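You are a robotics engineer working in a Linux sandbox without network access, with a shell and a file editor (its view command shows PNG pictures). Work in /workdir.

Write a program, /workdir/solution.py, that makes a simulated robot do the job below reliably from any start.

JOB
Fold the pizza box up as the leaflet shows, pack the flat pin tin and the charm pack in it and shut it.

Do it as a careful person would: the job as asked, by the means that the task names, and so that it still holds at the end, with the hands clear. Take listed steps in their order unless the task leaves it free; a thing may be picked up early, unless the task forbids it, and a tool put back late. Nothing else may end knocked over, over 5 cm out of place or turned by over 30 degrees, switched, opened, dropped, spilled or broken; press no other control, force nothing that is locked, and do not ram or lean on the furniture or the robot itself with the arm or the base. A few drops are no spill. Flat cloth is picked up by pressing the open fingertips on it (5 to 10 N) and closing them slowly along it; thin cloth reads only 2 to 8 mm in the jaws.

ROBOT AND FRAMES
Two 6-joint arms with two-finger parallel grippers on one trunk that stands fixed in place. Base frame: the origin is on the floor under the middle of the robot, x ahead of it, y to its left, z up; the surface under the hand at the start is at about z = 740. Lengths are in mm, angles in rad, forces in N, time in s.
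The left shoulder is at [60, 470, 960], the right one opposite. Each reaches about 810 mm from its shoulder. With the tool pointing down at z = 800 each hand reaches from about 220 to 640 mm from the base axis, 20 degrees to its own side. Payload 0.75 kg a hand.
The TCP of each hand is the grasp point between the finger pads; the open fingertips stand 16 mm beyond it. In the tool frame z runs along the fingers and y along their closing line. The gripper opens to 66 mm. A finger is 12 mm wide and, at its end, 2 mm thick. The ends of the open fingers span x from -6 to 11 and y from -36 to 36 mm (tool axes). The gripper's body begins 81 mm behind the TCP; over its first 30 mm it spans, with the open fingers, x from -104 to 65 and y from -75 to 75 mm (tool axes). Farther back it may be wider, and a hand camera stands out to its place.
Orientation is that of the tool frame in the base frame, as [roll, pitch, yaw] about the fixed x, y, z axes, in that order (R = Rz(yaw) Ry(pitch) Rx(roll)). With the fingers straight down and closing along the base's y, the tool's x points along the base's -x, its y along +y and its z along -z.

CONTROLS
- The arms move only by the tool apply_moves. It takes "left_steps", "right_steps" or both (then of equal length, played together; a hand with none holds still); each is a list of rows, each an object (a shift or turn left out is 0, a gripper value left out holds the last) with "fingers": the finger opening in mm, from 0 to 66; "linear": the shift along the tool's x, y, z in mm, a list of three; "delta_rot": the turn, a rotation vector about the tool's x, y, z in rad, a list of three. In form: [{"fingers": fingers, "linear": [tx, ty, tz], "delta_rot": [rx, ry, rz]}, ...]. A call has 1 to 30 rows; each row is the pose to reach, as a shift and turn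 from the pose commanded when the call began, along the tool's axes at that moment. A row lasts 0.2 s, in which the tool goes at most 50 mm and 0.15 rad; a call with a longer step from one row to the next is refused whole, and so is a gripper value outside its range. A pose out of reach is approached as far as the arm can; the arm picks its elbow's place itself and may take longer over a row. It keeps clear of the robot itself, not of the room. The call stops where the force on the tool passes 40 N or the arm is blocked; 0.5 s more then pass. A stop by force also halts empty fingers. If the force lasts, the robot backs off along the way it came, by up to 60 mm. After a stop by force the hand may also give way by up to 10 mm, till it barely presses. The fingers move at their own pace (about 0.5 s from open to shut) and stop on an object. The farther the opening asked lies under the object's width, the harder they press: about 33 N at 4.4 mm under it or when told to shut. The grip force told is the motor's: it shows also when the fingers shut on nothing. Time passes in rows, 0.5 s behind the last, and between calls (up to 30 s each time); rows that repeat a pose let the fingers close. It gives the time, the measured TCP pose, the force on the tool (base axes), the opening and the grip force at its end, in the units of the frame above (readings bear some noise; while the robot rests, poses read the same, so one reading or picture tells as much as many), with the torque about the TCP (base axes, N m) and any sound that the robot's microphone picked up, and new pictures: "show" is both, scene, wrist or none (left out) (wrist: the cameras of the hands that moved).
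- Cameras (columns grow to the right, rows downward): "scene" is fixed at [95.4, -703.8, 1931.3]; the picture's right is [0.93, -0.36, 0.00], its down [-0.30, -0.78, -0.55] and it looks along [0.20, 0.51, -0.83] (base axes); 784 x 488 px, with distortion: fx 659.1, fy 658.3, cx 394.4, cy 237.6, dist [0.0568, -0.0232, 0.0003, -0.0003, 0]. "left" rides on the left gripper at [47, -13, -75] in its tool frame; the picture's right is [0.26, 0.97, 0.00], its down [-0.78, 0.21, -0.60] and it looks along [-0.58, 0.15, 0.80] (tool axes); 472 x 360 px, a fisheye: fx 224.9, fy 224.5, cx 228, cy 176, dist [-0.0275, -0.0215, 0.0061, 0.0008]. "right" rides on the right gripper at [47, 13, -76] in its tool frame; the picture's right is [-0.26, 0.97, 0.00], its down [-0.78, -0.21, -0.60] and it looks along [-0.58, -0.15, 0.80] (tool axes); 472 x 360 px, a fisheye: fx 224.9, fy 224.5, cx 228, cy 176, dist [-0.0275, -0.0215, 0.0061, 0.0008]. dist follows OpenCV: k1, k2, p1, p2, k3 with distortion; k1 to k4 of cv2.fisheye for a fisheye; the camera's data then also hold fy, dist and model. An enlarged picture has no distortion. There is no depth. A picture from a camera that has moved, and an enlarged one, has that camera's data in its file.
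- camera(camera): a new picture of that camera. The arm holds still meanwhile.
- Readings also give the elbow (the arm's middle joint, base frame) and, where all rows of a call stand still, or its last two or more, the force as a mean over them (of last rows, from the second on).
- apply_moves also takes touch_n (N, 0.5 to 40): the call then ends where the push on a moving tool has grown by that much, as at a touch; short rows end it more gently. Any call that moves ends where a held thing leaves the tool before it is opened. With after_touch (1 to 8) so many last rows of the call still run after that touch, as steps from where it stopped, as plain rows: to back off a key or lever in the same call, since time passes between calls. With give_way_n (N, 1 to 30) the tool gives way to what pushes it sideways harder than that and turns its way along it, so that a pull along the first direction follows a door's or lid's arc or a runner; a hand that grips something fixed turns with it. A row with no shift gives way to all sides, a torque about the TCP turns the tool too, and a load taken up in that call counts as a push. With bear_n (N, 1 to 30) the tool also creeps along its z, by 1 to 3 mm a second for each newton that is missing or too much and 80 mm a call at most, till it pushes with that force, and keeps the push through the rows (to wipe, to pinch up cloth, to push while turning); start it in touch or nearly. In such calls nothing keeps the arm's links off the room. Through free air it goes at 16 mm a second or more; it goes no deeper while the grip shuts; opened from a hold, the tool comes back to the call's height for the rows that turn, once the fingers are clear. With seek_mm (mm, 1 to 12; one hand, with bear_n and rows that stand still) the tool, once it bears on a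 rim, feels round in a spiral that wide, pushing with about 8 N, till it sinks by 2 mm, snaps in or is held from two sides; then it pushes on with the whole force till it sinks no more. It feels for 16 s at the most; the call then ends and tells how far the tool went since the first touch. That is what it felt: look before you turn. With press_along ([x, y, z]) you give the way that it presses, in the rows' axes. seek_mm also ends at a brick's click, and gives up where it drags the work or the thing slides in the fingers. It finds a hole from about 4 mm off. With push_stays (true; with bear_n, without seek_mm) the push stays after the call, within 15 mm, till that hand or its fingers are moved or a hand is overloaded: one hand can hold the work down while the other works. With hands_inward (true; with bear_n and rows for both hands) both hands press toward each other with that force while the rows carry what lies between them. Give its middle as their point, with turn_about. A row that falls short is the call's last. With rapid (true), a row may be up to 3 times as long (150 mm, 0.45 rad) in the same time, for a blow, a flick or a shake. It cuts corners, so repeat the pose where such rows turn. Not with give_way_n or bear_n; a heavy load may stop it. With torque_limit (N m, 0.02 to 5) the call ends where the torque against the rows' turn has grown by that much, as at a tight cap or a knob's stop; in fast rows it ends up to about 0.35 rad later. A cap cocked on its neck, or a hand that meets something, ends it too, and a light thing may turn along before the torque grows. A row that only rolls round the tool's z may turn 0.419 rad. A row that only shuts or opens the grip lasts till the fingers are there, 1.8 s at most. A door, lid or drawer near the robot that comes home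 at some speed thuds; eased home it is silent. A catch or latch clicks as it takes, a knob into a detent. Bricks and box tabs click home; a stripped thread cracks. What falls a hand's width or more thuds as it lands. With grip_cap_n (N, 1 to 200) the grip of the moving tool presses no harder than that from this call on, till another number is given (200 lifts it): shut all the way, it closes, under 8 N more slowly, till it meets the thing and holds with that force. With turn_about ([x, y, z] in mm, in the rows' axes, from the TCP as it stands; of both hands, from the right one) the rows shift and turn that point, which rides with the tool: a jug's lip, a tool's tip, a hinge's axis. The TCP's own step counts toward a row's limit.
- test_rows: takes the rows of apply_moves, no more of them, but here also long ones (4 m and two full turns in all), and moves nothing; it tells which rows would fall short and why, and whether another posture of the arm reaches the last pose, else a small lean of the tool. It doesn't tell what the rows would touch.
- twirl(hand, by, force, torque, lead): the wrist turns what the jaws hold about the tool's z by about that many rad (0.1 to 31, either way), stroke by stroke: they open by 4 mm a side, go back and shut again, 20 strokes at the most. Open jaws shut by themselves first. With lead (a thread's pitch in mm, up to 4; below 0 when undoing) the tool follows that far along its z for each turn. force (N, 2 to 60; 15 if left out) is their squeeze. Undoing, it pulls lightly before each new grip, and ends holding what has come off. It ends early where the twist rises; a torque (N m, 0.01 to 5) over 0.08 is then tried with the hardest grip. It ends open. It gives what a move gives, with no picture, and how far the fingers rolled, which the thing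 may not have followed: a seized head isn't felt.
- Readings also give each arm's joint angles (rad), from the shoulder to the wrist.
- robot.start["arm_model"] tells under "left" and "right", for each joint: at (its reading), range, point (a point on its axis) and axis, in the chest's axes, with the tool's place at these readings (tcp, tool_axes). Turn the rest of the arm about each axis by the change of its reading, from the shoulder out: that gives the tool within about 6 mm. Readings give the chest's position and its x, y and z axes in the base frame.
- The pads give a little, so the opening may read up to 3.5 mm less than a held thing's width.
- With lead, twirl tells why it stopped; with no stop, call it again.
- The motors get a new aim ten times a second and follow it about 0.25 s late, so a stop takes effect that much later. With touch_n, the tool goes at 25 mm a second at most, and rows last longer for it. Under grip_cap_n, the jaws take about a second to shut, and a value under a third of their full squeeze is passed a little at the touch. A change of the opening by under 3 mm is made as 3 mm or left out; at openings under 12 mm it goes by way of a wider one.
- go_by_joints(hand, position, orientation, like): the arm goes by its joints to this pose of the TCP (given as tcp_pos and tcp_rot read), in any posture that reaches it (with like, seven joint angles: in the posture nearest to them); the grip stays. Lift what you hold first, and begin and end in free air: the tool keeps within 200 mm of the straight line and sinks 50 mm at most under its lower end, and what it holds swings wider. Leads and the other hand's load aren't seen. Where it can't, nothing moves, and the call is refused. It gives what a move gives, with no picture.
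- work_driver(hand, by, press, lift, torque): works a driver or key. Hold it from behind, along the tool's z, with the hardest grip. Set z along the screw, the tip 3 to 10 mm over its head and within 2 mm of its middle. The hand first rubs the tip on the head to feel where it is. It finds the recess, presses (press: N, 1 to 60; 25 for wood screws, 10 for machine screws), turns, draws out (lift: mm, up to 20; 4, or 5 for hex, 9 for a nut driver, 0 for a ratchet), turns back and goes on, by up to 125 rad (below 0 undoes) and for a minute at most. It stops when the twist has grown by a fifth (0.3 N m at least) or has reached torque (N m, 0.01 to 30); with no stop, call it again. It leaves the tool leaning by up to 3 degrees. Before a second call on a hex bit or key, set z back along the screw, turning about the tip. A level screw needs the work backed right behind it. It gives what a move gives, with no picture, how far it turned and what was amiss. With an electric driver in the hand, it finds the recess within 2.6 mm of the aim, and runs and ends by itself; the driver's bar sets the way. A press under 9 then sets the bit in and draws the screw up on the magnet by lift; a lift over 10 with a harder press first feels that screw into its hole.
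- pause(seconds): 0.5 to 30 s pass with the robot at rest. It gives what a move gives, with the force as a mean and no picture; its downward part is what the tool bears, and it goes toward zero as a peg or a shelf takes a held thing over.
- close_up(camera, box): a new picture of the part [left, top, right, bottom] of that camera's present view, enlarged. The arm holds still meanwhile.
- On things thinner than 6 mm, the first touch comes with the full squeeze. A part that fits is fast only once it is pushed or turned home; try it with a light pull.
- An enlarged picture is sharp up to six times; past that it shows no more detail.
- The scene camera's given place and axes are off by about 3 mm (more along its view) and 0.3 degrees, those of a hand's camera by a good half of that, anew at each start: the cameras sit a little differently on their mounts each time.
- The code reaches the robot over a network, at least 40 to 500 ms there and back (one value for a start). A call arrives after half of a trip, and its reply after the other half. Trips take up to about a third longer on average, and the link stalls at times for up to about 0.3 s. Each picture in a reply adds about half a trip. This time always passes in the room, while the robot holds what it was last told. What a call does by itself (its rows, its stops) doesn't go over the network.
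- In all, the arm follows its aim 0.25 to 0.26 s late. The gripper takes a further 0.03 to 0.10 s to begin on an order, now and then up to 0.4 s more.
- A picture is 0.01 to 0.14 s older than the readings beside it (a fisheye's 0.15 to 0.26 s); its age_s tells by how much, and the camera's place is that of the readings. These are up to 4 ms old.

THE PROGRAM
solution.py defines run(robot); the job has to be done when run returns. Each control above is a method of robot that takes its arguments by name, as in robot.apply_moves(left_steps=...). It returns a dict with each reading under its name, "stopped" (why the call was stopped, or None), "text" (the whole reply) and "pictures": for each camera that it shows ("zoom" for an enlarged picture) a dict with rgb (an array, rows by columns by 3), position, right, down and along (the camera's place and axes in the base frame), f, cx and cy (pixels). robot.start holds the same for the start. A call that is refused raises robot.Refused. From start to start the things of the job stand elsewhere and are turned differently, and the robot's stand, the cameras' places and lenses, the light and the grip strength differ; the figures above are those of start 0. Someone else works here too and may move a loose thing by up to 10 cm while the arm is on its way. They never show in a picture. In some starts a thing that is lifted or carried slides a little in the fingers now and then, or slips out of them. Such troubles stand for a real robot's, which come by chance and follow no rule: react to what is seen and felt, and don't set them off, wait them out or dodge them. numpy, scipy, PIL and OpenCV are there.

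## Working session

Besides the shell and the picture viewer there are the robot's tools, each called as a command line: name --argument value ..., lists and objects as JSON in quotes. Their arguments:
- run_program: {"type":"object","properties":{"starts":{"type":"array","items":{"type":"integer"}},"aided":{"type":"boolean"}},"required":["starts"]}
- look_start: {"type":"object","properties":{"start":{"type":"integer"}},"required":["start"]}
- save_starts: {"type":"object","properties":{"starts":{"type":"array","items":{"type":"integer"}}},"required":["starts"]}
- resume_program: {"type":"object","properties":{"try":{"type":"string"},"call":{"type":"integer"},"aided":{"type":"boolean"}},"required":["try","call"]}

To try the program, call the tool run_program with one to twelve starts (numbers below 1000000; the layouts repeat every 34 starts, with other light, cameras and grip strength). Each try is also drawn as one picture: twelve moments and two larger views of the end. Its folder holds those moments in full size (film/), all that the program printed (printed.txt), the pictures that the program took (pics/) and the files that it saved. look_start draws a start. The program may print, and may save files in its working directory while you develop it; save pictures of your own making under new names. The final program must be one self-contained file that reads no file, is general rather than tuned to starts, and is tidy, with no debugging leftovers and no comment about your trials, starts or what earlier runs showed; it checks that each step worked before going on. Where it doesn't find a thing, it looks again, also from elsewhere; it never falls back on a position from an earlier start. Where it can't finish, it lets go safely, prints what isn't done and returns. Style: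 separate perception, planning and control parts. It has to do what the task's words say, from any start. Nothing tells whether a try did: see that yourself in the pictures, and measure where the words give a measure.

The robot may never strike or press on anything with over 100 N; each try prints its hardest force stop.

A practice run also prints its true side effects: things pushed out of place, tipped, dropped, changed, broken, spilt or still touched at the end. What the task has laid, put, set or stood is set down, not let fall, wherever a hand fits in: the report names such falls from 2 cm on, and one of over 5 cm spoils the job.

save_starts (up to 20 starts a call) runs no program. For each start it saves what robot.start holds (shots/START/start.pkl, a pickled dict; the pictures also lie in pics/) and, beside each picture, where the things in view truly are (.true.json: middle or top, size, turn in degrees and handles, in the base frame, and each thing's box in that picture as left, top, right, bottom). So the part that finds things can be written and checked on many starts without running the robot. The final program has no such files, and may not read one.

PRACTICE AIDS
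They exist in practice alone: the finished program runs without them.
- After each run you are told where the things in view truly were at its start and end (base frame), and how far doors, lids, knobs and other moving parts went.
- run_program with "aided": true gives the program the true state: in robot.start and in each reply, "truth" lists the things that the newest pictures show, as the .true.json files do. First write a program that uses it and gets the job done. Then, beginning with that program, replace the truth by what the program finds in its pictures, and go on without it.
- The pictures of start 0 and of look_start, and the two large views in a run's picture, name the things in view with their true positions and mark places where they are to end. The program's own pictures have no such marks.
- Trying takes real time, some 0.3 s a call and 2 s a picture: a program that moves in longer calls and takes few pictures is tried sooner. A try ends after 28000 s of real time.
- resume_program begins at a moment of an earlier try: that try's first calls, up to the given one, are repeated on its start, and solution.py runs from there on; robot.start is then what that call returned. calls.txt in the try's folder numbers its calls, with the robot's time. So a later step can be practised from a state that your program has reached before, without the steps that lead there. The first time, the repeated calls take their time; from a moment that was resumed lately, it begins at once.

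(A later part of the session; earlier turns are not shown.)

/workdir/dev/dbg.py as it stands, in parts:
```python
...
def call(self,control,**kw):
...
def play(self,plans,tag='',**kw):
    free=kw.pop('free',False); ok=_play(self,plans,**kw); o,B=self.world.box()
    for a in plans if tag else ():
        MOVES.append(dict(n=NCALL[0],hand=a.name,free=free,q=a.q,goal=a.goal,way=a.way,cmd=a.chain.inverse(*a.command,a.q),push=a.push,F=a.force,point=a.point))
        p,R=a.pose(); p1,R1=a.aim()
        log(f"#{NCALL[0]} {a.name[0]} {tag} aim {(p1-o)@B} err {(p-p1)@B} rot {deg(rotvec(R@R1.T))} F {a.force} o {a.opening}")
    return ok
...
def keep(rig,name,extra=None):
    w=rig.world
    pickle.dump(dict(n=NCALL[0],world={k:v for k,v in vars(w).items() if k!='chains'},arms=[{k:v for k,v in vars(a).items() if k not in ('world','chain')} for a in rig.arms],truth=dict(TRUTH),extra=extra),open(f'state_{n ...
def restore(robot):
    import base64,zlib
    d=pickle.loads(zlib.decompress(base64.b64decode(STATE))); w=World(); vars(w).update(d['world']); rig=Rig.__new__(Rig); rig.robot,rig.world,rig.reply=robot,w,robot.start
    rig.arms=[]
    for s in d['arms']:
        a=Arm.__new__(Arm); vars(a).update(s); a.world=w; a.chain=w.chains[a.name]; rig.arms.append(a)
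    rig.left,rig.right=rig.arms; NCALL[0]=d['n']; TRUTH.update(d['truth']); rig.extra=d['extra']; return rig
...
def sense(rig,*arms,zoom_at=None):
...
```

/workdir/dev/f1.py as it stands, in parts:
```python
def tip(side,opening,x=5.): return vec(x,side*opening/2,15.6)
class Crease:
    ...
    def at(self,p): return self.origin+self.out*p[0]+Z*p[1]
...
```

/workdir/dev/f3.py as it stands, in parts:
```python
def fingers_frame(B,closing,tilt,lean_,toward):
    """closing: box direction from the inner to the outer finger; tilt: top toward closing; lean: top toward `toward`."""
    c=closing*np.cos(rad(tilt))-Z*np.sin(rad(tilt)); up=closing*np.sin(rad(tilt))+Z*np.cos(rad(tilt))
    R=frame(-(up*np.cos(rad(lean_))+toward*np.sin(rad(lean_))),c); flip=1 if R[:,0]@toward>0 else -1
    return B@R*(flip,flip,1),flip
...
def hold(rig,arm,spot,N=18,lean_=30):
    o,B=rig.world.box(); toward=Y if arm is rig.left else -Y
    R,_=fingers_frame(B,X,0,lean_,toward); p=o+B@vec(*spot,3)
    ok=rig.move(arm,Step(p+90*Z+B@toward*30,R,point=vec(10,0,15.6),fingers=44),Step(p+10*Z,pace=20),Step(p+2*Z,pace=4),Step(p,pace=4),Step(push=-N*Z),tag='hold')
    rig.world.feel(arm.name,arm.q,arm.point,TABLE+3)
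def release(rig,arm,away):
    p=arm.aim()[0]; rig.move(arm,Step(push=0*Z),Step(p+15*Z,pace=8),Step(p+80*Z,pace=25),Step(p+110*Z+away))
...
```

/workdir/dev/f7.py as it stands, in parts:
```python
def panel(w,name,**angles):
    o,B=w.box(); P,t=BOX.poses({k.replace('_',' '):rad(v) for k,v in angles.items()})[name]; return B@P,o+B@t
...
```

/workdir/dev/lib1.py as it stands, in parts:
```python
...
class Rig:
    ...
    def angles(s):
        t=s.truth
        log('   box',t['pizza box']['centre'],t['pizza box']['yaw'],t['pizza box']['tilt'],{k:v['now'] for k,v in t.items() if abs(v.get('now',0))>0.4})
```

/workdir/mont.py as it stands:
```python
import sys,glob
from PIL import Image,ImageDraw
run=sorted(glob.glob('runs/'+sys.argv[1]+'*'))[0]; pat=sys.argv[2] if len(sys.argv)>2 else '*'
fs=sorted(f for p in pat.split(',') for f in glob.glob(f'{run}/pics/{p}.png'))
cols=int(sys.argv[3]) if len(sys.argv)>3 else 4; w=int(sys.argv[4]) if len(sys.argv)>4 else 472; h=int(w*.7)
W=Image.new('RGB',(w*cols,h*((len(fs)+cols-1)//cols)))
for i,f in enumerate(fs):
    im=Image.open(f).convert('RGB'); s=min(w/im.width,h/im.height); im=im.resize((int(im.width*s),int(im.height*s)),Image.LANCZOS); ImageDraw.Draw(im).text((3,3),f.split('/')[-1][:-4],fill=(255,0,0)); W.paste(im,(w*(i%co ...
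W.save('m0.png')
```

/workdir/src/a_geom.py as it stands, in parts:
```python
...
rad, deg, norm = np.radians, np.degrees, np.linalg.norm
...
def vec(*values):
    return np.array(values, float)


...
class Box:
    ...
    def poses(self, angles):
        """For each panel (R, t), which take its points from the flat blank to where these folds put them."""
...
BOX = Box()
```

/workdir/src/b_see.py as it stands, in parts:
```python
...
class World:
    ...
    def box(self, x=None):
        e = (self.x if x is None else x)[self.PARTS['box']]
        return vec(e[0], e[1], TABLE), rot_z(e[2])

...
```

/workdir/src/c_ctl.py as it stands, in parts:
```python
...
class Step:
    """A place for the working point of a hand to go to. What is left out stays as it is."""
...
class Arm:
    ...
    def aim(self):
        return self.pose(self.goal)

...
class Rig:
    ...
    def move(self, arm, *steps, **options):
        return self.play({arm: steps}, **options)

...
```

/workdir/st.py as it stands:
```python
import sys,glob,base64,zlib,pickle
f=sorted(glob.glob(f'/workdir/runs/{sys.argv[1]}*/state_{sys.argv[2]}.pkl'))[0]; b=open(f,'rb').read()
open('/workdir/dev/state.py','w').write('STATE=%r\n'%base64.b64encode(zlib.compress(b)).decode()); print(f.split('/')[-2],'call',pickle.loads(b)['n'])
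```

resume_program --try "048_start22" --call 228 --aided true

```text
start 22: the program ran to its end; ended at 637 s after 54 calls; force stops 0; side effects: swap box is still touched; picture: runs/053_start22/film.png
truly, at the start (base frame, mm): pizza box middle [440.0, -40.0, 741.0], turned -180.0 degrees; flat pin tin middle [493.0, 300.0, 756.0], turned -125.0 degrees; pizza box inside top [440.0, -42.0, 743.0], turned -180.0 degrees; charm pack middle [574.0, 252.0, 756.0], turned -116.0 degrees; pizza box inner wall middle [440.0, 136.0, 741.0], turned to 0.0 degrees (shut 90.0, open 0.0); notions board middle [533.0, 276.0, 744.0], turned -121.0 degrees; pizza box wall top middle [440.0, 109.0, 741.0], turned to -0.0 degrees (shut 90.0, open 0.0); pizza box right side middle [324.0, -40.0, 741.0], turned to 0.0 degrees (shut 90.0, open 0.0); pizza box right back ear middle [324.0, -161.0, 741.0], turned to 0.0 degrees (shut 90.0, open 0.0); pizza box front wall middle [440.0, 81.0, 741.0], turned to -0.0 degrees (shut 90.0, open 0.0); pizza box back wall middle [440.0, -162.0, 741.0], turned to -0.0 degrees (shut 90.0, open 0.0); pizza box right front ear middle [324.0, 82.0, 741.0], turned to -0.0 degrees (shut 90.0, open 0.0); pizza box left front ear middle [556.0, 82.0, 741.0], turned to -0.0 degrees (shut 90.0, open 0.0); pizza box right lid wing middle [334.0, -281.0, 741.0], turned to 0.0 degrees (shut 90.0, open 0.0); pizza box lid middle [440.0, -278.0, 741.0], turned to 0.0 degrees (shut 90.0, open 0.0); pizza box left side middle [556.0, -40.0, 741.0], turned to 0.0 degrees (shut 90.0, open 0.0)
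truly, at the end (base frame, mm): pizza box middle [419.0, -57.0, 741.0], turned 179.0 degrees; flat pin tin middle [493.0, 300.0, 756.0], turned -125.0 degrees; pizza box inside top [419.0, -58.0, 743.0], turned 179.0 degrees; charm pack middle [574.0, 252.0, 756.0], turned -116.0 degrees; pizza box right lid wing middle [326.0, -294.0, 766.0], turned to 90.3 degrees (shut 90.0, open 0.0); pizza box inner wall middle [421.0, 33.0, 766.0], turned to 88.1 degrees (shut 90.0, open 0.0); pizza box front wall middle [421.0, 40.0, 766.0], turned to 89.4 degrees (shut 90.0, open 0.0); pizza box wall top middle [421.0, 37.0, 790.0], turned to 91.1 degrees (shut 90.0, open 0.0); pizza box left side middle [510.0, -59.0, 766.0], turned to 89.5 degrees (shut 90.0, open 0.0); pizza box right side middle [327.0, -55.0, 766.0], turned to 89.5 degrees (shut 90.0, open 0.0); pizza box left back ear middle [481.0, -152.0, 766.0], turned to 89.6 degrees (shut 90.0, open 0.0); pizza box lid middle [413.0, -294.0, 746.0], turned to 3.1 degrees (shut 90.0, open 0.0); pizza box right back ear middle [352.0, -149.0, 766.0], turned to 88.2 degrees (shut 90.0, open 0.0); pizza box back wall middle [416.0, -178.0, 741.0], turned to -0.0 degrees (shut 90.0, open 0.0); pizza box lid flap middle [411.0, -382.0, 771.0], turned to 96.0 degrees (shut 90.0, open 0.0); pizza box left lid wing middle [498.0, -298.0, 766.0], turned to 95.6 degrees (shut 90.0, open 0.0)
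truly, parts that move: pizza box inner wall turns from 90 (shut) to 0 (open) degrees: 0 at the start, 0 to 88.1 on the way, 88.1 at the end; pizza box wall top turns from 90 (shut) to 0 (open) degrees: -0 at the start, -0 to 91.2 on the way, 91.1 at the end; pizza box right side turns from 90 (shut) to 0 (open) degrees: 0 at the start, 0 to 89.5 on the way, 89.5 at the end; pizza box right back ear turns from 90 (shut) to 0 (open) degrees: 0 at the start, 0 to 88.2 on the way, 88.2 at the end; pizza box front wall turns from 90 (shut) to 0 (open) degrees: -0 at the start, -0 to 89.4 on the way, 89.4 at the end; pizza box back wall turns from 90 (shut) to 0 (open) degrees: -0 at the start, -0 to 0.9 on the way, -0 at the end; pizza box right front ear turns from 90 (shut) to 0 (open) degrees: -0 at the start, -0 to 89.6 on the way, 89.6 at the end; pizza box left front ear turns from 90 (shut) to 0 (open) degrees: -0 at the start, -0 to 89.6 on the way, 89.6 at the end
```

```bash
cd /workdir && cat runs/053_start22/log.txt; python3 mont.py 053 '*right' 4 400
```

```text
#229 l hold aim [-0. 15.  3.] err [ 1.3 -0.6  0.6] rot [-0.  -0.1 -0.2] F [-1.1  2.6 24.8] o 43.6
#230 r down aim [  -0.  -373.     0.3] err [-0.2 -0.2  0.3] rot [-0.  -0.1 -0.1] F [-1.2 -0.3 12.6] o 39.9
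#231 r bite aim [  -0.  -367.     0.5] err [ 0.1 -0.3  0.6] rot [ 0.3  0.  -0.6] F [ -6.  -11.3   7.3] o 42.4
#232 r lift aim [  -0.  -367.    16.5] err [-0.5  0.2  0.8] rot [ 0.3  0.3 -0.2] F [ -2.1 -11.4  -8. ] o 42.4
#233 r arc aim [  -0.  -237.   204.6] err [-1.1 -0.1  2. ] rot [ 0.4  0.2 -0.3] F [-12.9 -10.3   4.5] o 40.9
  #234 T box=[418.0, -55.0, 741.0] 178.0 0 inner wall=88.0 wall top=91.2 -side=89.5 -back ear=88.2 front wall=89.4 -front ear=89.6 +front ear=89.6 lid=65.2 +side=89.5 +back ear=89.7 lid flap=3.4
  #236 T box=[418.0, -55.0, 741.0] 179.0 0 lid=24.1 lid flap=1.4
== state scooped at call 237
-- twist wing- True
#238 r come aim [-112.  -272.    57.9] err [-0.8  0.4 -0.8] rot [-0.1  0.3  0. ] F [-6.2 -0.3  7.6] o 36.1
#241 r go aim [ -75.7 -263.1   77.8] err [ 1.5  0.4 -0.4] rot [ 0.  -1.   0.4] F [-7.4  2.1  4.1] o 2.2
  #242 T box=[418.0, -55.0, 741.0] 178.0 0 -lid wing=115.0 lid flap=-9.2
  #244 T -lid wing=61.1 lid flap=-1.4
  #245 T lid=20.9
-- twist wing+ True
#246 r come aim [ 112.  -274.9   50.7] err [2.  0.4 4.2] rot [-0.1 -0.7 -0.3] F [ 7.6 -1.1  0.1] o 36.1
  #247 T lid=18.2
#249 r go aim [  75.7 -267.1   71.1] err [ 0.2 -0.4  1.3] rot [ 0.1  0.9 -0.5] F [ 8.3 -0.8 -4.8] o 2.2
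  #250 T box=[418.0, -55.0, 741.0] 179.0 0 +lid wing=113.9 lid flap=-7.1
  #252 T +lid wing=58.7 lid flap=-1.4
-- flap True
#254 r come aim [  -0.  -331.1   66. ] err [-0.3  0.1 -1. ] rot [0.2 0.  0.1] F [ 3.9 -2.1  2.9] o 36.1
#257 r go aim [  -0.  -322.5   13.3] err [ 0.5 -0.7 -0.8] rot [ 0.2 -0.2 -0.4] F [-7.5 -5.7  4.2] o 2.1
  #258 T box=[418.0, -56.0, 741.0] 179.0 0 lid=0.2 lid flap=116.2
  #260 T box=[418.0, -56.0, 741.0] 178.0 0 lid=6.2 lid flap=51.6
== state turned at call 261
-- sweep flap tilt 20 lean 15
#263 r by aim [  -0.  -355.5   20.8] err [ 0.8 -0.1 -0.2] rot [-0.2 -0.  -0. ] F [ 3.8 -0.5  4.4] o 66.0
#264 r go aim [  -0.  -296.     8.8] err [-1.7  0.8 -1.5] rot [ 0.4  0.2 -0.2] F [-7.8 -6.1 10.8] o 66.0
   insist miss -1.6 F 16.0 give 0.54 read [-7.8 -6.1 10.8]
  #265 T lid=-0.0 lid flap=172.0
  #267 T lid=3.2 lid flap=96.0
-- sweep wing+ tilt 20 lean 15
#270 r by aim [ 110.8 -250.    23.9] err [0.6 0.1 1.2] rot [0.  0.1 0. ] F [4.7 0.5 4.4] o 66.0
#271 r go aim [  54.4 -250.     8.8] err [-3.9 -2.6 -3.3] rot [-0.1  0.9 -0. ] F [ 4.5 -1.7 16.2] o 65.5
   insist miss -4.0 F 16.0 give 1.03 read [ 4.5 -1.7 16.2]
  #272 T box=[414.0, -57.0, 741.0] 175.0 0 lid=0.0 +lid wing=172.0
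  #274 T lid=3.2 +lid wing=95.7
-- sweep wing- tilt 20 lean 15
#277 r by aim [-109.7 -250.    24.7] err [ 0.2  0.1 -1.2] rot [-0.1 -0.   0.1] F [-7.8 -3.   5.4] o 66.0
#278 r go aim [ -54.4 -250.     8.8] err [ 6.6 -2.5 -0.7] rot [-0.4 -1.3  0.3] F [-5.2 -4.9 11.7] o 65.4
   insist miss -1.9 F 16.0 give 0.41 read [-5.2 -4.9 11.7]
  #279 T box=[419.0, -57.0, 741.0] 179.0 0 -lid wing=164.6 lid=0.0
  #281 T -lid wing=90.3 lid=3.1
== state wings at call 282
```

View /workdir/m0.png

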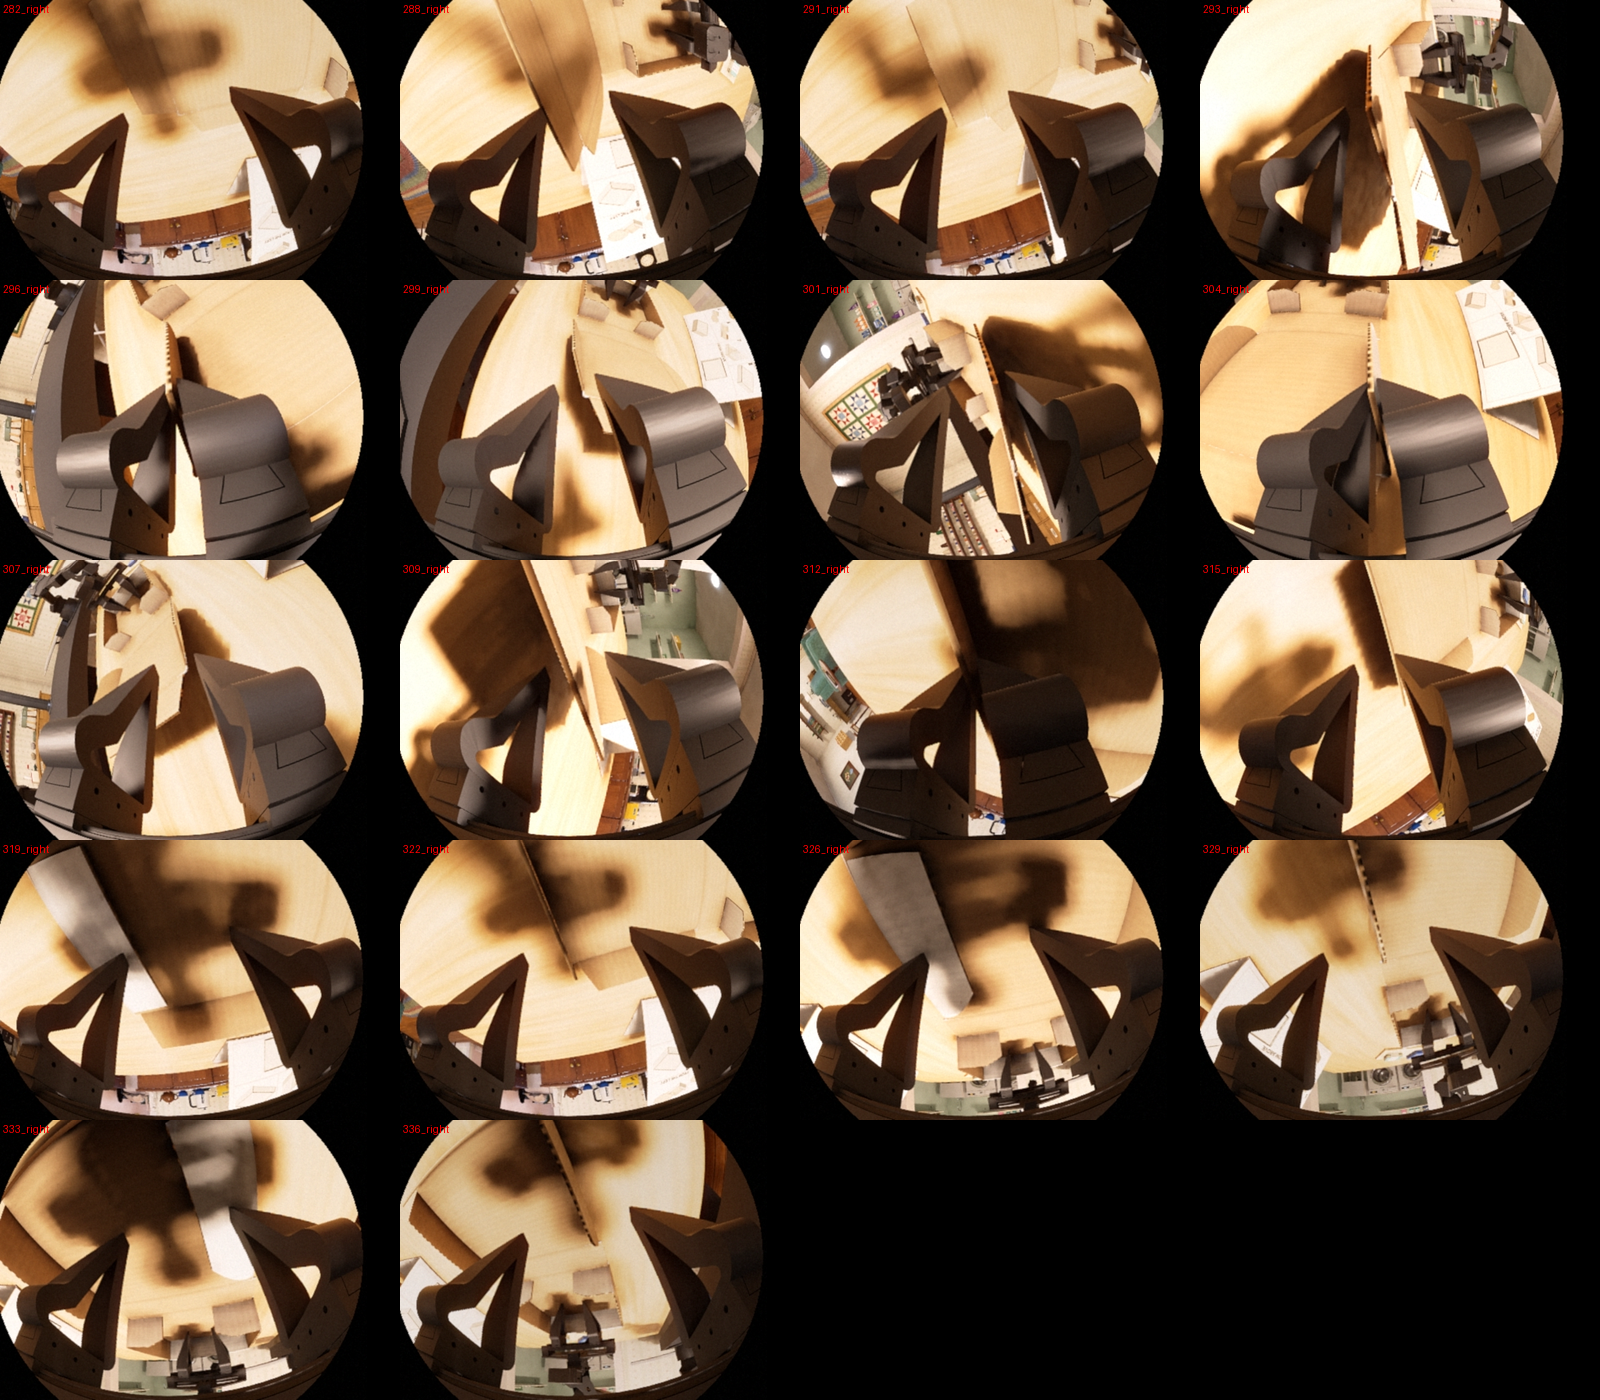

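```bash
cd /workdir && cat > dev/f8.py <<'E'
def behind(B,o,y,z,t,g,x=0,lean_=5,**k):
    R,flip=fingers_frame(B,-Y,t,lean_,-X); return Step(o+B@vec(x,y,z),R,point=tip(flip,g,7),fingers=g,**k)
def scoop2(rig,arm,top=62):
    w=rig.world; o,B=w.box()
    def step(e,y,z=1,A=0,T=0,**k):
        P,t=panel(w,'lid',lid=e); p=(P@vec(0,y,z)+t-o)@B
        return behind(B,o,p[1],p[2],np.interp(e,(0,20),(40,50)),66,push=P@vec(0,A,T),**k)
    assert rig.move(arm,step(0,-375,90),step(0,-352,12,pace=15),step(0,-348,4,pace=4),step(0,-346,1.5,pace=4),tag='down')
    assert rig.move(arm,step(0,-320,1.8,A=3,pace=5),tag='under'); rig.call('camera',camera=arm.name)
    assert rig.move(arm,*[step(e,-320,A=3,T=1,pace=12) for e in np.linspace(1,top,21)],tag='arc'); rig.call('camera',camera=arm.name)
    assert rig.move(arm,*[step(e,-320,pace=20) for e in np.linspace(top,18,7)],step(16,-370,10))
def plough(rig,arm,path,H):
    o,B=rig.world.box()
    return [behind(B,o,y,z,t,0,push=B@Y*H*f,pace=pace) for y,z,t,f,pace in path]
def stop_front(rig,arm):
    o,B=rig.world.box(); R,flip=fingers_frame(B,X,0,35,Y); p=o+B@vec(0,98.5,38)
    return rig.move(arm,Step(p+B@vec(0,40,60),R,point=vec(0,0,15.6),fingers=66),Step(p+B@vec(0,10,0),pace=15),Step(p,pace=4),tag='stop')
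E
cat > dev/e25.py <<'E'
def run(robot):
    rig=restore(robot); L,R=rig.arms; w=rig.world; o,B=w.box()
    release(rig,L,0*Y); hold(rig,L,(0,35),22,28)
    scoop2(rig,R); sense(rig,R); assert w.angles['lid']>.3; o,B=w.box()
    assert rig.move(R,*plough(rig,R,[(-370,75,65,0,30),(-330,55,68,0,15),(-295,52,68,0,10)],0),tag='in'); rig.call('camera',camera='right')
    assert rig.move(R,*plough(rig,R,[(-275,90,70,0,10),(-235,128,70,0,12),(-185,145,70,0,12)],0),tag='up'); rig.call('camera',camera='right')
    assert rig.move(R,*plough(rig,R,[(-148,120,70,.2,12),(-135,60,68,.5,10)],6),tag='root'); rig.call('camera',camera='right')
    assert rig.move(R,*plough(rig,R,[(-125,46,64,.8,5),(-110,43,64,1,5)],6),tag='wall'); rig.call('camera',camera='right')
    assert rig.move(R,*plough(rig,R,[(-130,50,66,0,10),(-175,70,70,0,10),(-260,70,70,0,20)],6),tag='back'); sense(rig,R,L)
    release(rig,L,vec(0,60,0)); sense(rig,L); keep(rig,'raised')
    o,B=w.box(); stop_front(rig,L)
    assert rig.move(R,*plough(rig,R,[(-190,80,70,0,15),(-150,85,70,0,10),(-135,60,68,.3,10)],6),tag='root'); rig.call('camera',camera='right')
    assert rig.play({R:plough(rig,R,[(-125,46,64,.5,5),(-110,43,64,.7,5),(-98,43,64,1,3)],11),L:[Step(wait=2),Step(push=-3*B@Y,wait=2),Step(push=-6*B@Y,wait=2),Step(push=-10*B@Y)]},tag='wall'); sense(rig,R,L)
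    keep(rig,'upright'); o,B=w.box()
    def shut(ts,H,V): return [behind(B,o,-98,43,t,66,push=B@Y*H-V*Z,pace=8) for t in ts]
    assert rig.move(R,behind(B,o,-98,43,68,0),*[behind(B,o,-98,43,68,g) for g in (11,22,33,44,55,66)],tag='open'); rig.call('camera',camera='right')
    assert rig.move(R,*shut((60,55,50,45,40),11,2),tag='wings'); sense(rig,R,L); keep(rig,'entered')
    assert rig.play({R:shut((35,30,25),3,4),L:[Step(push=-3*B@Y)]},tag='near'); sense(rig,R,L)
    assert rig.move(R,*shut((20,16,12),3,6),tag='flap'); sense(rig,R,L)
    assert rig.move(R,*shut((8,6),3,12),tag='home'); sense(rig,R,L); keep(rig,'shut')
    p=R.aim()[0]; rig.play({R:[Step(push=0*Z),Step(p+B@vec(0,-8,20),pace=5),Step(p+B@vec(0,-30,120),pace=15)],L:[Step(push=0*Z)]}); sense(rig,R,L)
E
python3 st.py 053 wings; ./mk.sh dev/state.py dev/f1.py dev/f3.py dev/f5.py dev/f7.py dev/f8.py dev/e25.py
```

```text
053_start22 call 282
```

resume_program --try "053_start22" --call 282 --aided true

```text
start 22: the program crashed; ended at 663 s after 10 calls; force stops 0; side effects: swap box is still touched; picture: runs/054_start22/film.png
truly, at the start (base frame, mm): pizza box middle [440.0, -40.0, 741.0], turned -180.0 degrees; flat pin tin middle [493.0, 300.0, 756.0], turned -125.0 degrees; pizza box inside top [440.0, -42.0, 743.0], turned -180.0 degrees; charm pack middle [574.0, 252.0, 756.0], turned -116.0 degrees; pizza box inner wall middle [440.0, 136.0, 741.0], turned to 0.0 degrees (shut 90.0, open 0.0); notions board middle [533.0, 276.0, 744.0], turned -121.0 degrees; pizza box wall top middle [440.0, 109.0, 741.0], turned to -0.0 degrees (shut 90.0, open 0.0); pizza box right side middle [324.0, -40.0, 741.0], turned to 0.0 degrees (shut 90.0, open 0.0); pizza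 box right back ear middle [324.0, -161.0, 741.0], turned to 0.0 degrees (shut 90.0, open 0.0); pizza box front wall middle [440.0, 81.0, 741.0], turned to -0.0 degrees (shut 90.0, open 0.0); pizza box back wall middle [440.0, -162.0, 741.0], turned to -0.0 degrees (shut 90.0, open 0.0); pizza box right front ear middle [324.0, 82.0, 741.0], turned to -0.0 degrees (shut 90.0, open 0.0); pizza box left front ear middle [556.0, 82.0, 741.0], turned to -0.0 degrees (shut 90.0, open 0.0); pizza box right lid wing middle [334.0, -281.0, 741.0], turned to 0.0 degrees (shut 90.0, open 0.0); pizza box lid middle [440.0, -278.0, 741.0], turned to 0.0 degrees (shut 90.0, open 0.0); pizza box left side middle [556.0, -40.0, 741.0], turned to 0.0 degrees (shut 90.0, open 0.0)
truly, at the end (base frame, mm): pizza box middle [419.0, -57.0, 741.0], turned 179.0 degrees; flat pin tin middle [493.0, 300.0, 756.0], turned -125.0 degrees; pizza box inside top [419.0, -58.0, 743.0], turned 179.0 degrees; charm pack middle [574.0, 252.0, 756.0], turned -116.0 degrees; pizza box lid flap middle [411.0, -375.0, 799.0], turned to 96.0 degrees (shut 90.0, open 0.0); pizza box inner wall middle [421.0, 33.0, 766.0], turned to 88.1 degrees (shut 90.0, open 0.0); pizza box front wall middle [421.0, 40.0, 766.0], turned to 89.4 degrees (shut 90.0, open 0.0); pizza box wall top middle [421.0, 37.0, 790.0], turned to 91.1 degrees (shut 90.0, open 0.0); pizza box right front ear middle [358.0, 38.0, 766.0], turned to 89.6 degrees (shut 90.0, open 0.0); pizza box left side middle [510.0, -59.0, 766.0], turned to 89.5 degrees (shut 90.0, open 0.0); pizza box right side middle [327.0, -55.0, 766.0], turned to 89.5 degrees (shut 90.0, open 0.0); pizza box left back ear middle [481.0, -151.0, 766.0], turned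 to 89.6 degrees (shut 90.0, open 0.0); pizza box lid middle [413.0, -292.0, 761.0], turned to 12.2 degrees (shut 90.0, open 0.0); pizza box right back ear middle [352.0, -149.0, 766.0], turned to 88.2 degrees (shut 90.0, open 0.0); pizza box left lid wing middle [498.0, -293.0, 780.0], turned to 95.6 degrees (shut 90.0, open 0.0); pizza box back wall middle [416.0, -178.0, 741.0], turned to -0.0 degrees (shut 90.0, open 0.0)
truly, parts that move: pizza box inner wall turns from 90 (shut) to 0 (open) degrees: 0 at the start, 0 to 88.1 on the way, 88.1 at the end; pizza box wall top turns from 90 (shut) to 0 (open) degrees: -0 at the start, -0 to 91.2 on the way, 91.1 at the end; pizza box right side turns from 90 (shut) to 0 (open) degrees: 0 at the start, 0 to 89.5 on the way, 89.5 at the end; pizza box right back ear turns from 90 (shut) to 0 (open) degrees: 0 at the start, 0 to 88.2 on the way, 88.2 at the end; pizza box front wall turns from 90 (shut) to 0 (open) degrees: -0 at the start, -0 to 89.4 on the way, 89.4 at the end; pizza box back wall turns from 90 (shut) to 0 (open) degrees: -0 at the start, -0 to 0.9 on the way, -0 at the end; pizza box right front ear turns from 90 (shut) to 0 (open) degrees: -0 at the start, -0 to 89.6 on the way, 89.6 at the end; pizza box left front ear turns from 90 (shut) to 0 (open) degrees: -0 at the start, -0 to 89.6 on the way, 89.6 at the end
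Traceback (most recent call last):
  File "solution.py", line 916, in run
    scoop2(rig,R); sense(rig,R); assert w.angles['lid']>.3; o,B=w.box()
                                        ^^^^^^^^^^^^^^^^^^
AssertionError
```

```bash
cd /workdir && cat runs/054_start22/log.txt; python3 mont.py 054 '*right' 3 472
```

```text
#284 l hold aim [-0. 35.  3.] err [ 0.3 -0.5 -0.2] rot [-0.1 -0.2 -0.1] F [-0.4  3.1 19.4] o 43.8
#285 r down aim [  -0.  -346.     1.5] err [-0.2 -1.2  0.6] rot [ 0.1  0.1 -0.1] F [ 0.4 -4.6  8.1] o 65.8
#286 r under aim [  -0.  -320.     1.8] err [0.1 2.8 0.5] rot [ 0.3  0.3 -0.2] F [ 9.4 -2.7 -6.1] o 66.0
  #287 T box=[418.0, -56.0, 741.0] 179.0 0 inner wall=88.1 wall top=91.1 -side=89.5 -back ear=88.2 front wall=89.4 -front ear=89.6 +front ear=89.6 -lid wing=90.3 lid=3.9 +side=89.5 +back ear=89.6 +lid wing=95.6 lid flap=96.0
#288 r arc aim [  -0.  -228.1  154.9] err [-0.4  1.1 -2.5] rot [0.1 0.1 0.1] F [-0.2 -2.8 -7. ] o 66.0
  #289 T box=[419.0, -57.0, 741.0] 179.0 0 lid=50.2
  #291 T lid=12.2
```

View /workdir/m0.png

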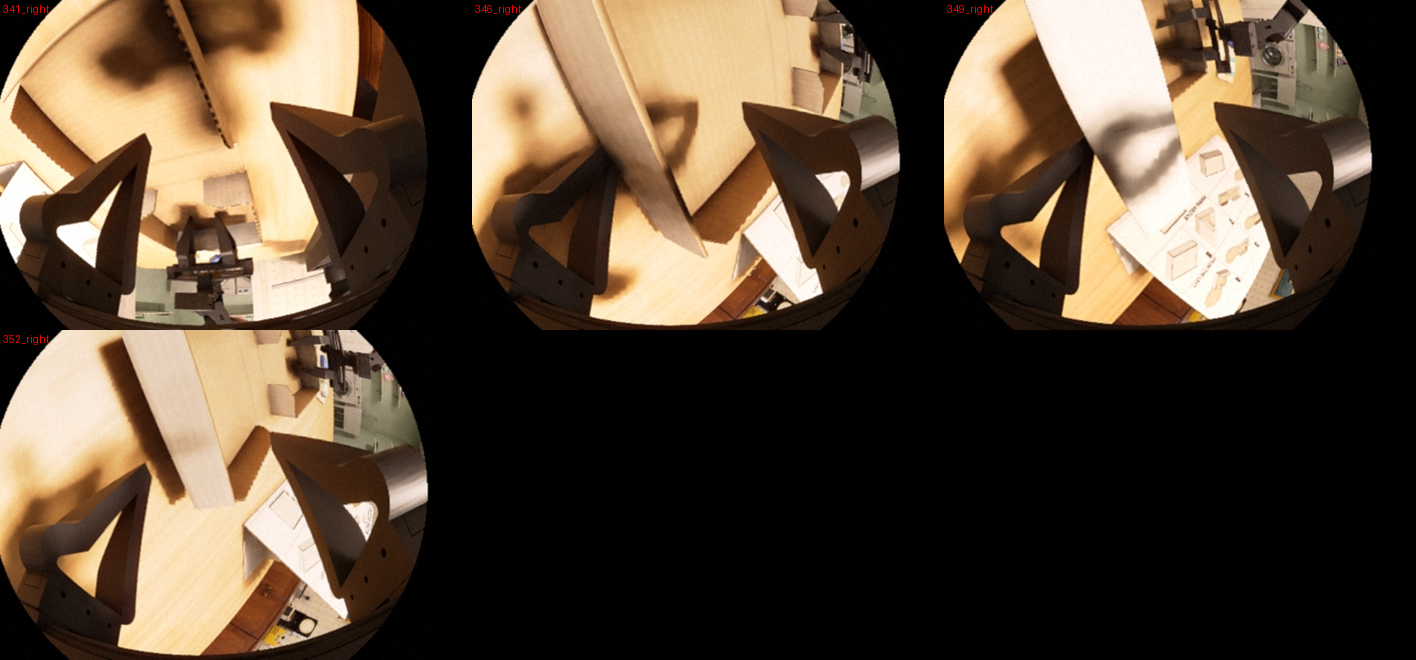

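```bash
cd /workdir && cat > dev/f8.py <<'E'
def behind(B,o,y,z,t,g,x=0,lean_=3,side=1,**k):
    R,flip=fingers_frame(B,-Y,t,lean_,-X); return Step(o+B@vec(x,y,z),R,point=tip(flip,g,7),fingers=g,**k)
def plough(rig,path):
    o,B=rig.world.box()
    return [behind(B,o,y,z,np.interp(z,(2,20,45,60),(49,57,66,70)),0,push=B@Y*H,pace=pace) for y,z,H,pace in path]
def stop_front(rig,arm):
    o,B=rig.world.box(); R,flip=fingers_frame(B,X,0,35,Y); p=o+B@vec(0,98.5,38)
    return rig.move(arm,Step(p+B@vec(0,40,60),R,point=vec(0,0,15.6),fingers=66),Step(p+B@vec(0,10,0),pace=15),Step(p,pace=4),tag='stop')
E
cat > dev/e25.py <<'E'
def run(robot):
    rig=restore(robot); L,R=rig.arms; w=rig.world; o,B=w.box()
    release(rig,L,0*Y); hold(rig,L,(0,35),22,28)
    rig.move(R,Step(R.aim()[0]+60*Z))
    assert rig.move(R,*plough(rig,[(-375,110,0,40),(-355,14,0,15),(-348,5,0,4),(-345,2.6,0,4)]),tag='down')
    assert rig.move(R,*plough(rig,[(-328,2.6,0,5),(-322,2.8,5,3)]),tag='under'); rig.call('camera',camera='right')
    arc=lambda es:[(-146-np.interp(e,(15,45,65),(176,162,140))*np.cos(rad(e)),2+np.interp(e,(15,45,65),(176,162,140))*np.sin(rad(e)),np.interp(e,(10,35),(4,1)),10) for e in es]
    assert rig.move(R,*plough(rig,arc(np.arange(1,21,1.5))),tag='lift'); rig.call('camera',camera='right')
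    assert rig.move(R,*plough(rig,arc(np.arange(24,66,5))+[(-180,135,1,10)]),tag='up'); rig.call('camera',camera='right')
    assert rig.move(R,*plough(rig,[(-148,120,1,12),(-135,60,3,10)]),tag='root'); sense(rig,R,L)
    assert rig.move(R,*plough(rig,[(-125,46,5,5),(-110,43,6,5)]),tag='wall'); sense(rig,R,L)
    assert rig.move(R,*plough(rig,[(-130,50,0,10),(-175,70,0,10),(-260,70,0,20)]),tag='back'); sense(rig,R,L)
    assert w.angles['lid']+w.angles['back wall']>.7
    release(rig,L,vec(0,60,0)); sense(rig,L); keep(rig,'raised')
    o,B=w.box(); stop_front(rig,L)
    assert rig.move(R,*plough(rig,[(-190,80,0,15),(-150,85,0,10),(-135,60,2,10)]),tag='root'); rig.call('camera',camera='right')
    assert rig.play({R:plough(rig,[(-125,46,5,5),(-110,43,7,5),(-98,43,11,3)]),L:[Step(wait=2),Step(push=-3*B@Y,wait=2),Step(push=-6*B@Y,wait=2),Step(push=-10*B@Y)]},tag='wall'); sense(rig,R,L)
    keep(rig,'upright'); o,B=w.box()
    def shut(ts,H,V): return [behind(B,o,-98,43,t,66,push=B@Y*H-V*Z,pace=8) for t in ts]
    assert rig.move(R,behind(B,o,-98,43,68,0),*[behind(B,o,-98,43,68,g) for g in (11,22,33,44,55,66)],tag='open'); rig.call('camera',camera='right')
    assert rig.move(R,*shut((60,55,50,45,40),11,2),tag='wings'); sense(rig,R,L); keep(rig,'entered')
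    assert rig.play({R:shut((35,30,25),3,4),L:[Step(push=-3*B@Y)]},tag='near'); sense(rig,R,L)
    assert rig.move(R,*shut((20,16,12),3,6),tag='flap'); sense(rig,R,L)
    assert rig.move(R,*shut((8,6),3,12),tag='home'); sense(rig,R,L); keep(rig,'shut')
    p=R.aim()[0]; rig.play({R:[Step(push=0*Z),Step(p+B@vec(0,-8,20),pace=5),Step(p+B@vec(0,-30,120),pace=15)],L:[Step(push=0*Z)]}); sense(rig,R,L)
E
python3 st.py 053 wings; ./mk.sh dev/state.py dev/f1.py dev/f3.py dev/f5.py dev/f7.py dev/f8.py dev/e25.py
```

```text
053_start22 call 282
```

resume_program --try "053_start22" --call 282 --aided true

```text
start 22: the program ran to its end; ended at 718 s after 54 calls; force stops 0; side effects: none; picture: runs/055_start22/film.png
truly, at the start (base frame, mm): pizza box middle [440.0, -40.0, 741.0], turned -180.0 degrees; flat pin tin middle [493.0, 300.0, 756.0], turned -125.0 degrees; pizza box inside top [440.0, -42.0, 743.0], turned -180.0 degrees; charm pack middle [574.0, 252.0, 756.0], turned -116.0 degrees; pizza box inner wall middle [440.0, 136.0, 741.0], turned to 0.0 degrees (shut 90.0, open 0.0); notions board middle [533.0, 276.0, 744.0], turned -121.0 degrees; pizza box wall top middle [440.0, 109.0, 741.0], turned to -0.0 degrees (shut 90.0, open 0.0); pizza box right side middle [324.0, -40.0, 741.0], turned to 0.0 degrees (shut 90.0, open 0.0); pizza box right back ear middle [324.0, -161.0, 741.0], turned to 0.0 degrees (shut 90.0, open 0.0); pizza box front wall middle [440.0, 81.0, 741.0], turned to -0.0 degrees (shut 90.0, open 0.0); pizza box back wall middle [440.0, -162.0, 741.0], turned to -0.0 degrees (shut 90.0, open 0.0); pizza box right front ear middle [324.0, 82.0, 741.0], turned to -0.0 degrees (shut 90.0, open 0.0);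 pizza box left front ear middle [556.0, 82.0, 741.0], turned to -0.0 degrees (shut 90.0, open 0.0); pizza box right lid wing middle [334.0, -281.0, 741.0], turned to 0.0 degrees (shut 90.0, open 0.0); pizza box lid middle [440.0, -278.0, 741.0], turned to 0.0 degrees (shut 90.0, open 0.0); pizza box left side middle [556.0, -40.0, 741.0], turned to 0.0 degrees (shut 90.0, open 0.0)
truly, at the end (base frame, mm): pizza box middle [411.0, -61.0, 741.0], turned 179.0 degrees; flat pin tin middle [493.0, 300.0, 756.0], turned -125.0 degrees; charm pack middle [574.0, 252.0, 756.0], turned -116.0 degrees; pizza box wall top middle [413.0, 32.0, 791.0], turned to 80.3 degrees (shut 90.0, open 0.0); pizza box front wall middle [413.0, 35.0, 766.0], turned to 89.5 degrees (shut 90.0, open 0.0); pizza box inner wall middle [413.0, 28.0, 768.0], turned to 98.8 degrees (shut 90.0, open 0.0); pizza box lid flap middle [412.0, -18.0, 806.0], turned to 96.0 degrees (shut 90.0, open 0.0); pizza box right front ear middle [351.0, 33.0, 767.0], turned to 89.9 degrees (shut 90.0, open 0.0); pizza box lid middle [410.0, -109.0, 799.0], turned to 125.1 degrees (shut 90.0, open 0.0); pizza box left side middle [503.0, -64.0, 766.0], turned to 88.5 degrees (shut 90.0, open 0.0); pizza box right side middle [319.0, -59.0, 766.0], turned to 88.5 degrees (shut 90.0, open 0.0); pizza box back wall middle [408.0, -178.0, 757.0], turned to 37.5 degrees (shut 90.0, open 0.0); pizza box left back ear middle [498.0, -130.0, 766.0], turned to 172.0 degrees (shut 90.0, open 0.0); pizza box right lid wing middle [329.0, -99.0, 782.0], turned to 108.6 degrees (shut 90.0, open 0.0); pizza box right back ear middle [321.0, -125.0, 766.0], turned to 172.0 degrees (shut 90.0, open 0.0); notions board middle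 [533.0, 276.0, 744.0], turned -121.0 degrees
truly, parts that move: pizza box inner wall turns from 90 (shut) to 0 (open) degrees: 0 at the start, 0 to 98.8 on the way, 98.8 at the end; pizza box wall top turns from 90 (shut) to 0 (open) degrees: -0 at the start, -0 to 91.1 on the way, 80.3 at the end; pizza box right side turns from 90 (shut) to 0 (open) degrees: 0 at the start, 0 to 89.5 on the way, 88.5 at the end; pizza box right back ear turns from 90 (shut) to 0 (open) degrees: 0 at the start, 0 to 172 on the way, 172 at the end; pizza box front wall turns from 90 (shut) to 0 (open) degrees: -0 at the start, -0 to 90.5 on the way, 89.5 at the end; pizza box back wall turns from 90 (shut) to 0 (open) degrees: -0 at the start, -0 to 42.9 on the way, 37.5 at the end; pizza box right front ear turns from 90 (shut) to 0 (open) degrees: -0 at the start, -0 to 89.9 on the way, 89.9 at the end; pizza box left front ear turns from 90 (shut) to 0 (open) degrees: -0 at the start, -0 to -0 on the way, -0 at the end
```

```bash
cd /workdir && cat runs/055_start22/log.txt; python3 mont.py 055 '*right' 5 360
```

```text
#284 l hold aim [-0. 35.  3.] err [ 1.  -0.9 -0.4] rot [-0.2 -0.3 -0. ] F [-1.4  2.4 19. ] o 43.5
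#286 r down aim [  -0.  -345.     2.6] err [-0.4 -0.5 -1.3] rot [ 0.3  0.2 -0. ] F [ 8.9 -4.1 -7.2] o 0.0
#287 r under aim [  -0.  -322.     2.8] err [ 0.2 -2.8 -1.3] rot [-0.1  0.3 -0.4] F [  6.4 -11.7  -9. ] o 0.0
  #288 T box=[419.0, -57.0, 741.0] 179.0 0 inner wall=88.1 wall top=91.1 -side=89.5 -back ear=88.2 front wall=89.4 -front ear=89.6 +front ear=89.6 -lid wing=90.3 lid=3.5 +side=89.5 +back ear=89.6 +lid wing=95.6 lid flap=96.0
#289 r lift aim [  -0.  -308.4   62.7] err [-0.2  1.2 -1.4] rot [ 0.1  0.3 -0. ] F [ 9.8 -4.3 -9.2] o 0.0
  #290 T lid=21.8
#291 r up aim [  -0. -180.  135.] err [ 0.5 -0.8 -1.2] rot [ 0.2  0.1 -0.2] F [-2.8 -3.  -7.1] o 0.0
  #292 T back wall=13.4 lid=60.7
#293 r root aim [  -0. -135.   60.] err [ 1.  -0.2 -0.6] rot [ 0.2  0.2 -0.2] F [-8.4 -5.3  6.9] o 0.0
  #294 T back wall=10.8 lid=92.4
#297 r wall aim [  -0. -110.   43.] err [ 14.2 -12.7   3. ] rot [ 0.4 -0.3 -2.5] F [ -3.5 -17.3   9.9] o 0.0
  #298 T box=[420.0, -53.0, 741.0] 179.0 0 -back ear=157.0 back wall=24.9 -lid wing=102.2 lid=103.8 +back ear=154.0 +lid wing=104.3 lid flap=104.9
#301 r back aim [  -0. -260.   70.] err [-0.2 -0.  -0.6] rot [ 0.2 -0.  -0. ] F [-8.   3.3  3. ] o 0.0
  #302 T -back ear=90.2 back wall=7.4 -lid wing=90.3 lid=50.5 +back ear=90.0 +lid wing=95.7 lid flap=96.6
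  #306 T box=[420.0, -54.0, 741.0] 179.0 0
== state raised at call 307
#308 l stop aim [-0.  98.5 38. ] err [ 1.6  0.9 -0.2] rot [ 0.2 -0.3  0.3] F [-9.8 10.   3.2] o 65.8
#309 r root aim [  -0. -135.   60.] err [ 0.2  0.2 -0.6] rot [ 0.   0.1 -0.1] F [-9.5 -3.9  6.2] o 0.0
  #310 T box=[420.0, -55.0, 741.0] 179.0 0 back wall=14.7 lid=91.1
#311 r wall aim [ -0. -98.  43.] err [4.6 2.5 7.6] rot [ 1.3 -0.1 -0.8] F [ -8.7 -13.3  12.8] o 0.0
#311 l wall aim [-0.1 98.5 38. ] err [ 3.2  2.2 -2.2] rot [ 0.1 -0.1  0.6] F [-9.4 18.4  3.4] o 65.8
  #312 T box=[416.0, -53.0, 741.0] 179.0 0 -back ear=172.0 back wall=42.8 -lid wing=104.8 lid=118.3 +back ear=172.0 +lid wing=104.9
== state upright at call 314
#315 r open aim [ -0. -98.  43.] err [2.4 0.7 5.2] rot [ 0.8  0.4 -0.4] F [10.9 -6.4 -5.8] o 66.0
  #316 T box=[411.0, -55.0, 741.0] 179.0 0 back wall=38.7 -lid wing=111.7 lid=123.9 +lid wing=111.9
#317 r wings aim [ -0. -98.  43.] err [-0.   7.2  7.5] rot [ 1.2 -0.1 -0.2] F [-2.2 -7.2 -2.1] o 66.0
  #318 T box=[410.0, -58.0, 741.0] 179.0 0
== state entered at call 320
#321 r near aim [  5.8 -92.8  43. ] err [0.6 3.3 5.4] rot [ 0.8 -0.1 -0.2] F [-10.8  -9.9   9.3] o 65.5
#321 l near aim [  9.1 102.7  38. ] err [-0.6 -3.3 -0.3] rot [-0.3 -0.1  0.1] F [-5.5  4.7  2.7] o 65.8
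  #322 T box=[411.0, -59.0, 741.0] 179.0 0 back wall=35.5 -lid wing=109.7 lid=125.6
  #324 T +lid wing=109.9
#325 r flap aim [  5.5 -91.9  43. ] err [2.  3.6 8.8] rot [ 1.  -0.8 -0.2] F [-13.4 -14.7  14.5] o 65.2
  #326 T box=[412.0, -59.0, 741.0] 179.0 0 wall top=89.0 -lid wing=115.4 +lid wing=115.6
#329 r home aim [  4.6 -92.4  43. ] err [ 2.5  5.  13.4] rot [ 1.4 -0.8 -0. ] F [-15.3 -17.   20.6] o 64.6
  #330 T box=[412.0, -58.0, 741.0] 179.0 0 wall top=83.7 back wall=37.6 -lid wing=117.9
  #331 T inner wall=96.3
  #332 T wall top=82.0
== state shut at call 332
  #334 T box=[411.0, -61.0, 741.0] 179.0 0 inner wall=98.8 wall top=80.3 -lid wing=109.7
```

```bash
cd /workdir && cat > dev/f8.py <<'E'
def behind(B,o,y,z,t,g,x=0,lean_=3,side=1,**k):
    R,flip=fingers_frame(B,-Y,t,lean_,-X); return Step(o+B@vec(x,y,z),R,point=tip(flip,g,7),fingers=g,**k)
def on_lid(rig,a,b,r,off=1.5,H=0,N=0,pace=8,**k):
    o,B=rig.world.box(); P,t=BOX.poses({'back wall':rad(a),'lid':rad(b)})['lid']; p=P@vec(0,-146-r,-off)+t; z=max(p[2],2.6)
    return behind(B,o,p[1],z,min(np.interp(z,(2,20,45,60),(49,57,66,70)),np.interp(a+b,(110,180),(70,25))),0,push=B@(Y*H+P@Z*N),pace=pace,**k)
def stop_front(rig,arm):
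    o,B=rig.world.box(); R,flip=fingers_frame(B,X,0,35,Y); p=o+B@vec(0,98.5,38)
    return rig.move(arm,Step(p+B@vec(0,40,60),R,point=vec(0,0,15.6),fingers=66),Step(p+B@vec(0,10,0),pace=15),Step(p,pace=4),tag='stop')
E
cat > dev/e25.py <<'E'
def run(robot):
    rig=restore(robot); L,R=rig.arms; w=rig.world; o,B=w.box(); at=lambda *a,**k: on_lid(rig,*a,**k)
    release(rig,L,0*Y); hold(rig,L,(0,42),22,33)
    rig.move(R,Step(R.aim()[0]+60*Z))
    assert rig.move(R,at(0,0,230,-110,pace=40),at(0,0,209,-14,pace=15),at(0,0,202,-5,pace=4),at(0,0,199,pace=4),tag='down')
    assert rig.move(R,at(0,0,182,pace=5),at(0,0,176,H=5,pace=3),tag='under')
    assert rig.move(R,*[at(0,e,np.interp(e,(15,45,65),(176,165,140)),H=np.interp(e,(10,35),(4,1)),pace=10) for e in (*np.arange(2,21,1.5),*np.arange(24,67,4))],tag='up'); rig.call('camera',camera='right')
    assert rig.move(R,*[at(0,67,r,N=200/r,pace=10) for r in (110,80,60,45,32)],tag='root'); sense(rig,R,L)
    assert rig.move(R,*[at(a,np.interp(a,(0,20,45,72),(67,58,48,43)),32,N=5,pace=5) for a in np.linspace(0,72,13)],tag='wall'); sense(rig,R,L)
    assert rig.move(R,at(50,35,32),at(25,30,40,15),at(25,30,70,40,pace=15),at(25,30,120,100,pace=20),tag='back'); sense(rig,R,L)
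    assert w.angles['back wall']>.3
    release(rig,L,vec(0,60,0)); sense(rig,L); keep(rig,'raised')
    o,B=w.box(); stop_front(rig,L); a0,b0=deg(w.angles['back wall']),deg(w.angles['lid'])
    assert rig.move(R,at(a0,b0,55,40,pace=15),at(a0,b0,35,10,pace=10),at(a0,b0,32,pace=4),tag='root'); rig.call('camera',camera='right')
    up=[at(a,np.interp(a,(a0,90),(b0,42)),32,N=4,H=np.interp(a,(60,90),(0,5)),pace=5) for a in np.linspace(a0,90,13)]
    assert rig.play({R:up,L:[Step(wait=6),Step(push=-3*B@Y,wait=3),Step(push=-6*B@Y,wait=2),Step(push=-8*B@Y)]},tag='wall'); sense(rig,R,L)
    keep(rig,'upright'); o,B=w.box()
    assert rig.move(R,*[at(90,b,32,N=6,H=6,pace=3) for b in (48,54,60)],tag='wings'); sense(rig,R,L); keep(rig,'entered')
    assert rig.play({R:[at(89,b,32,N=8,H=1,pace=3) for b in (66,72)],L:[Step(push=-3*B@Y)]},tag='near'); sense(rig,R,L)
    assert rig.move(R,*[at(88,b,32,N=10,pace=3) for b in (78,84)],tag='flap'); sense(rig,R,L)
    assert rig.move(R,at(89,91,32,N=18,H=3,pace=3,wait=2),tag='home'); sense(rig,R,L); keep(rig,'shut')
    p=R.aim()[0]; rig.play({R:[Step(push=0*Z),Step(p+B@vec(0,-8,20),pace=5),Step(p+B@vec(0,-30,120),pace=15)],L:[Step(push=0*Z)]}); sense(rig,R,L)
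E
python3 st.py 053 wings; ./mk.sh dev/state.py dev/f1.py dev/f3.py dev/f5.py dev/f7.py dev/f8.py dev/e25.py
```

```text
053_start22 call 282
```

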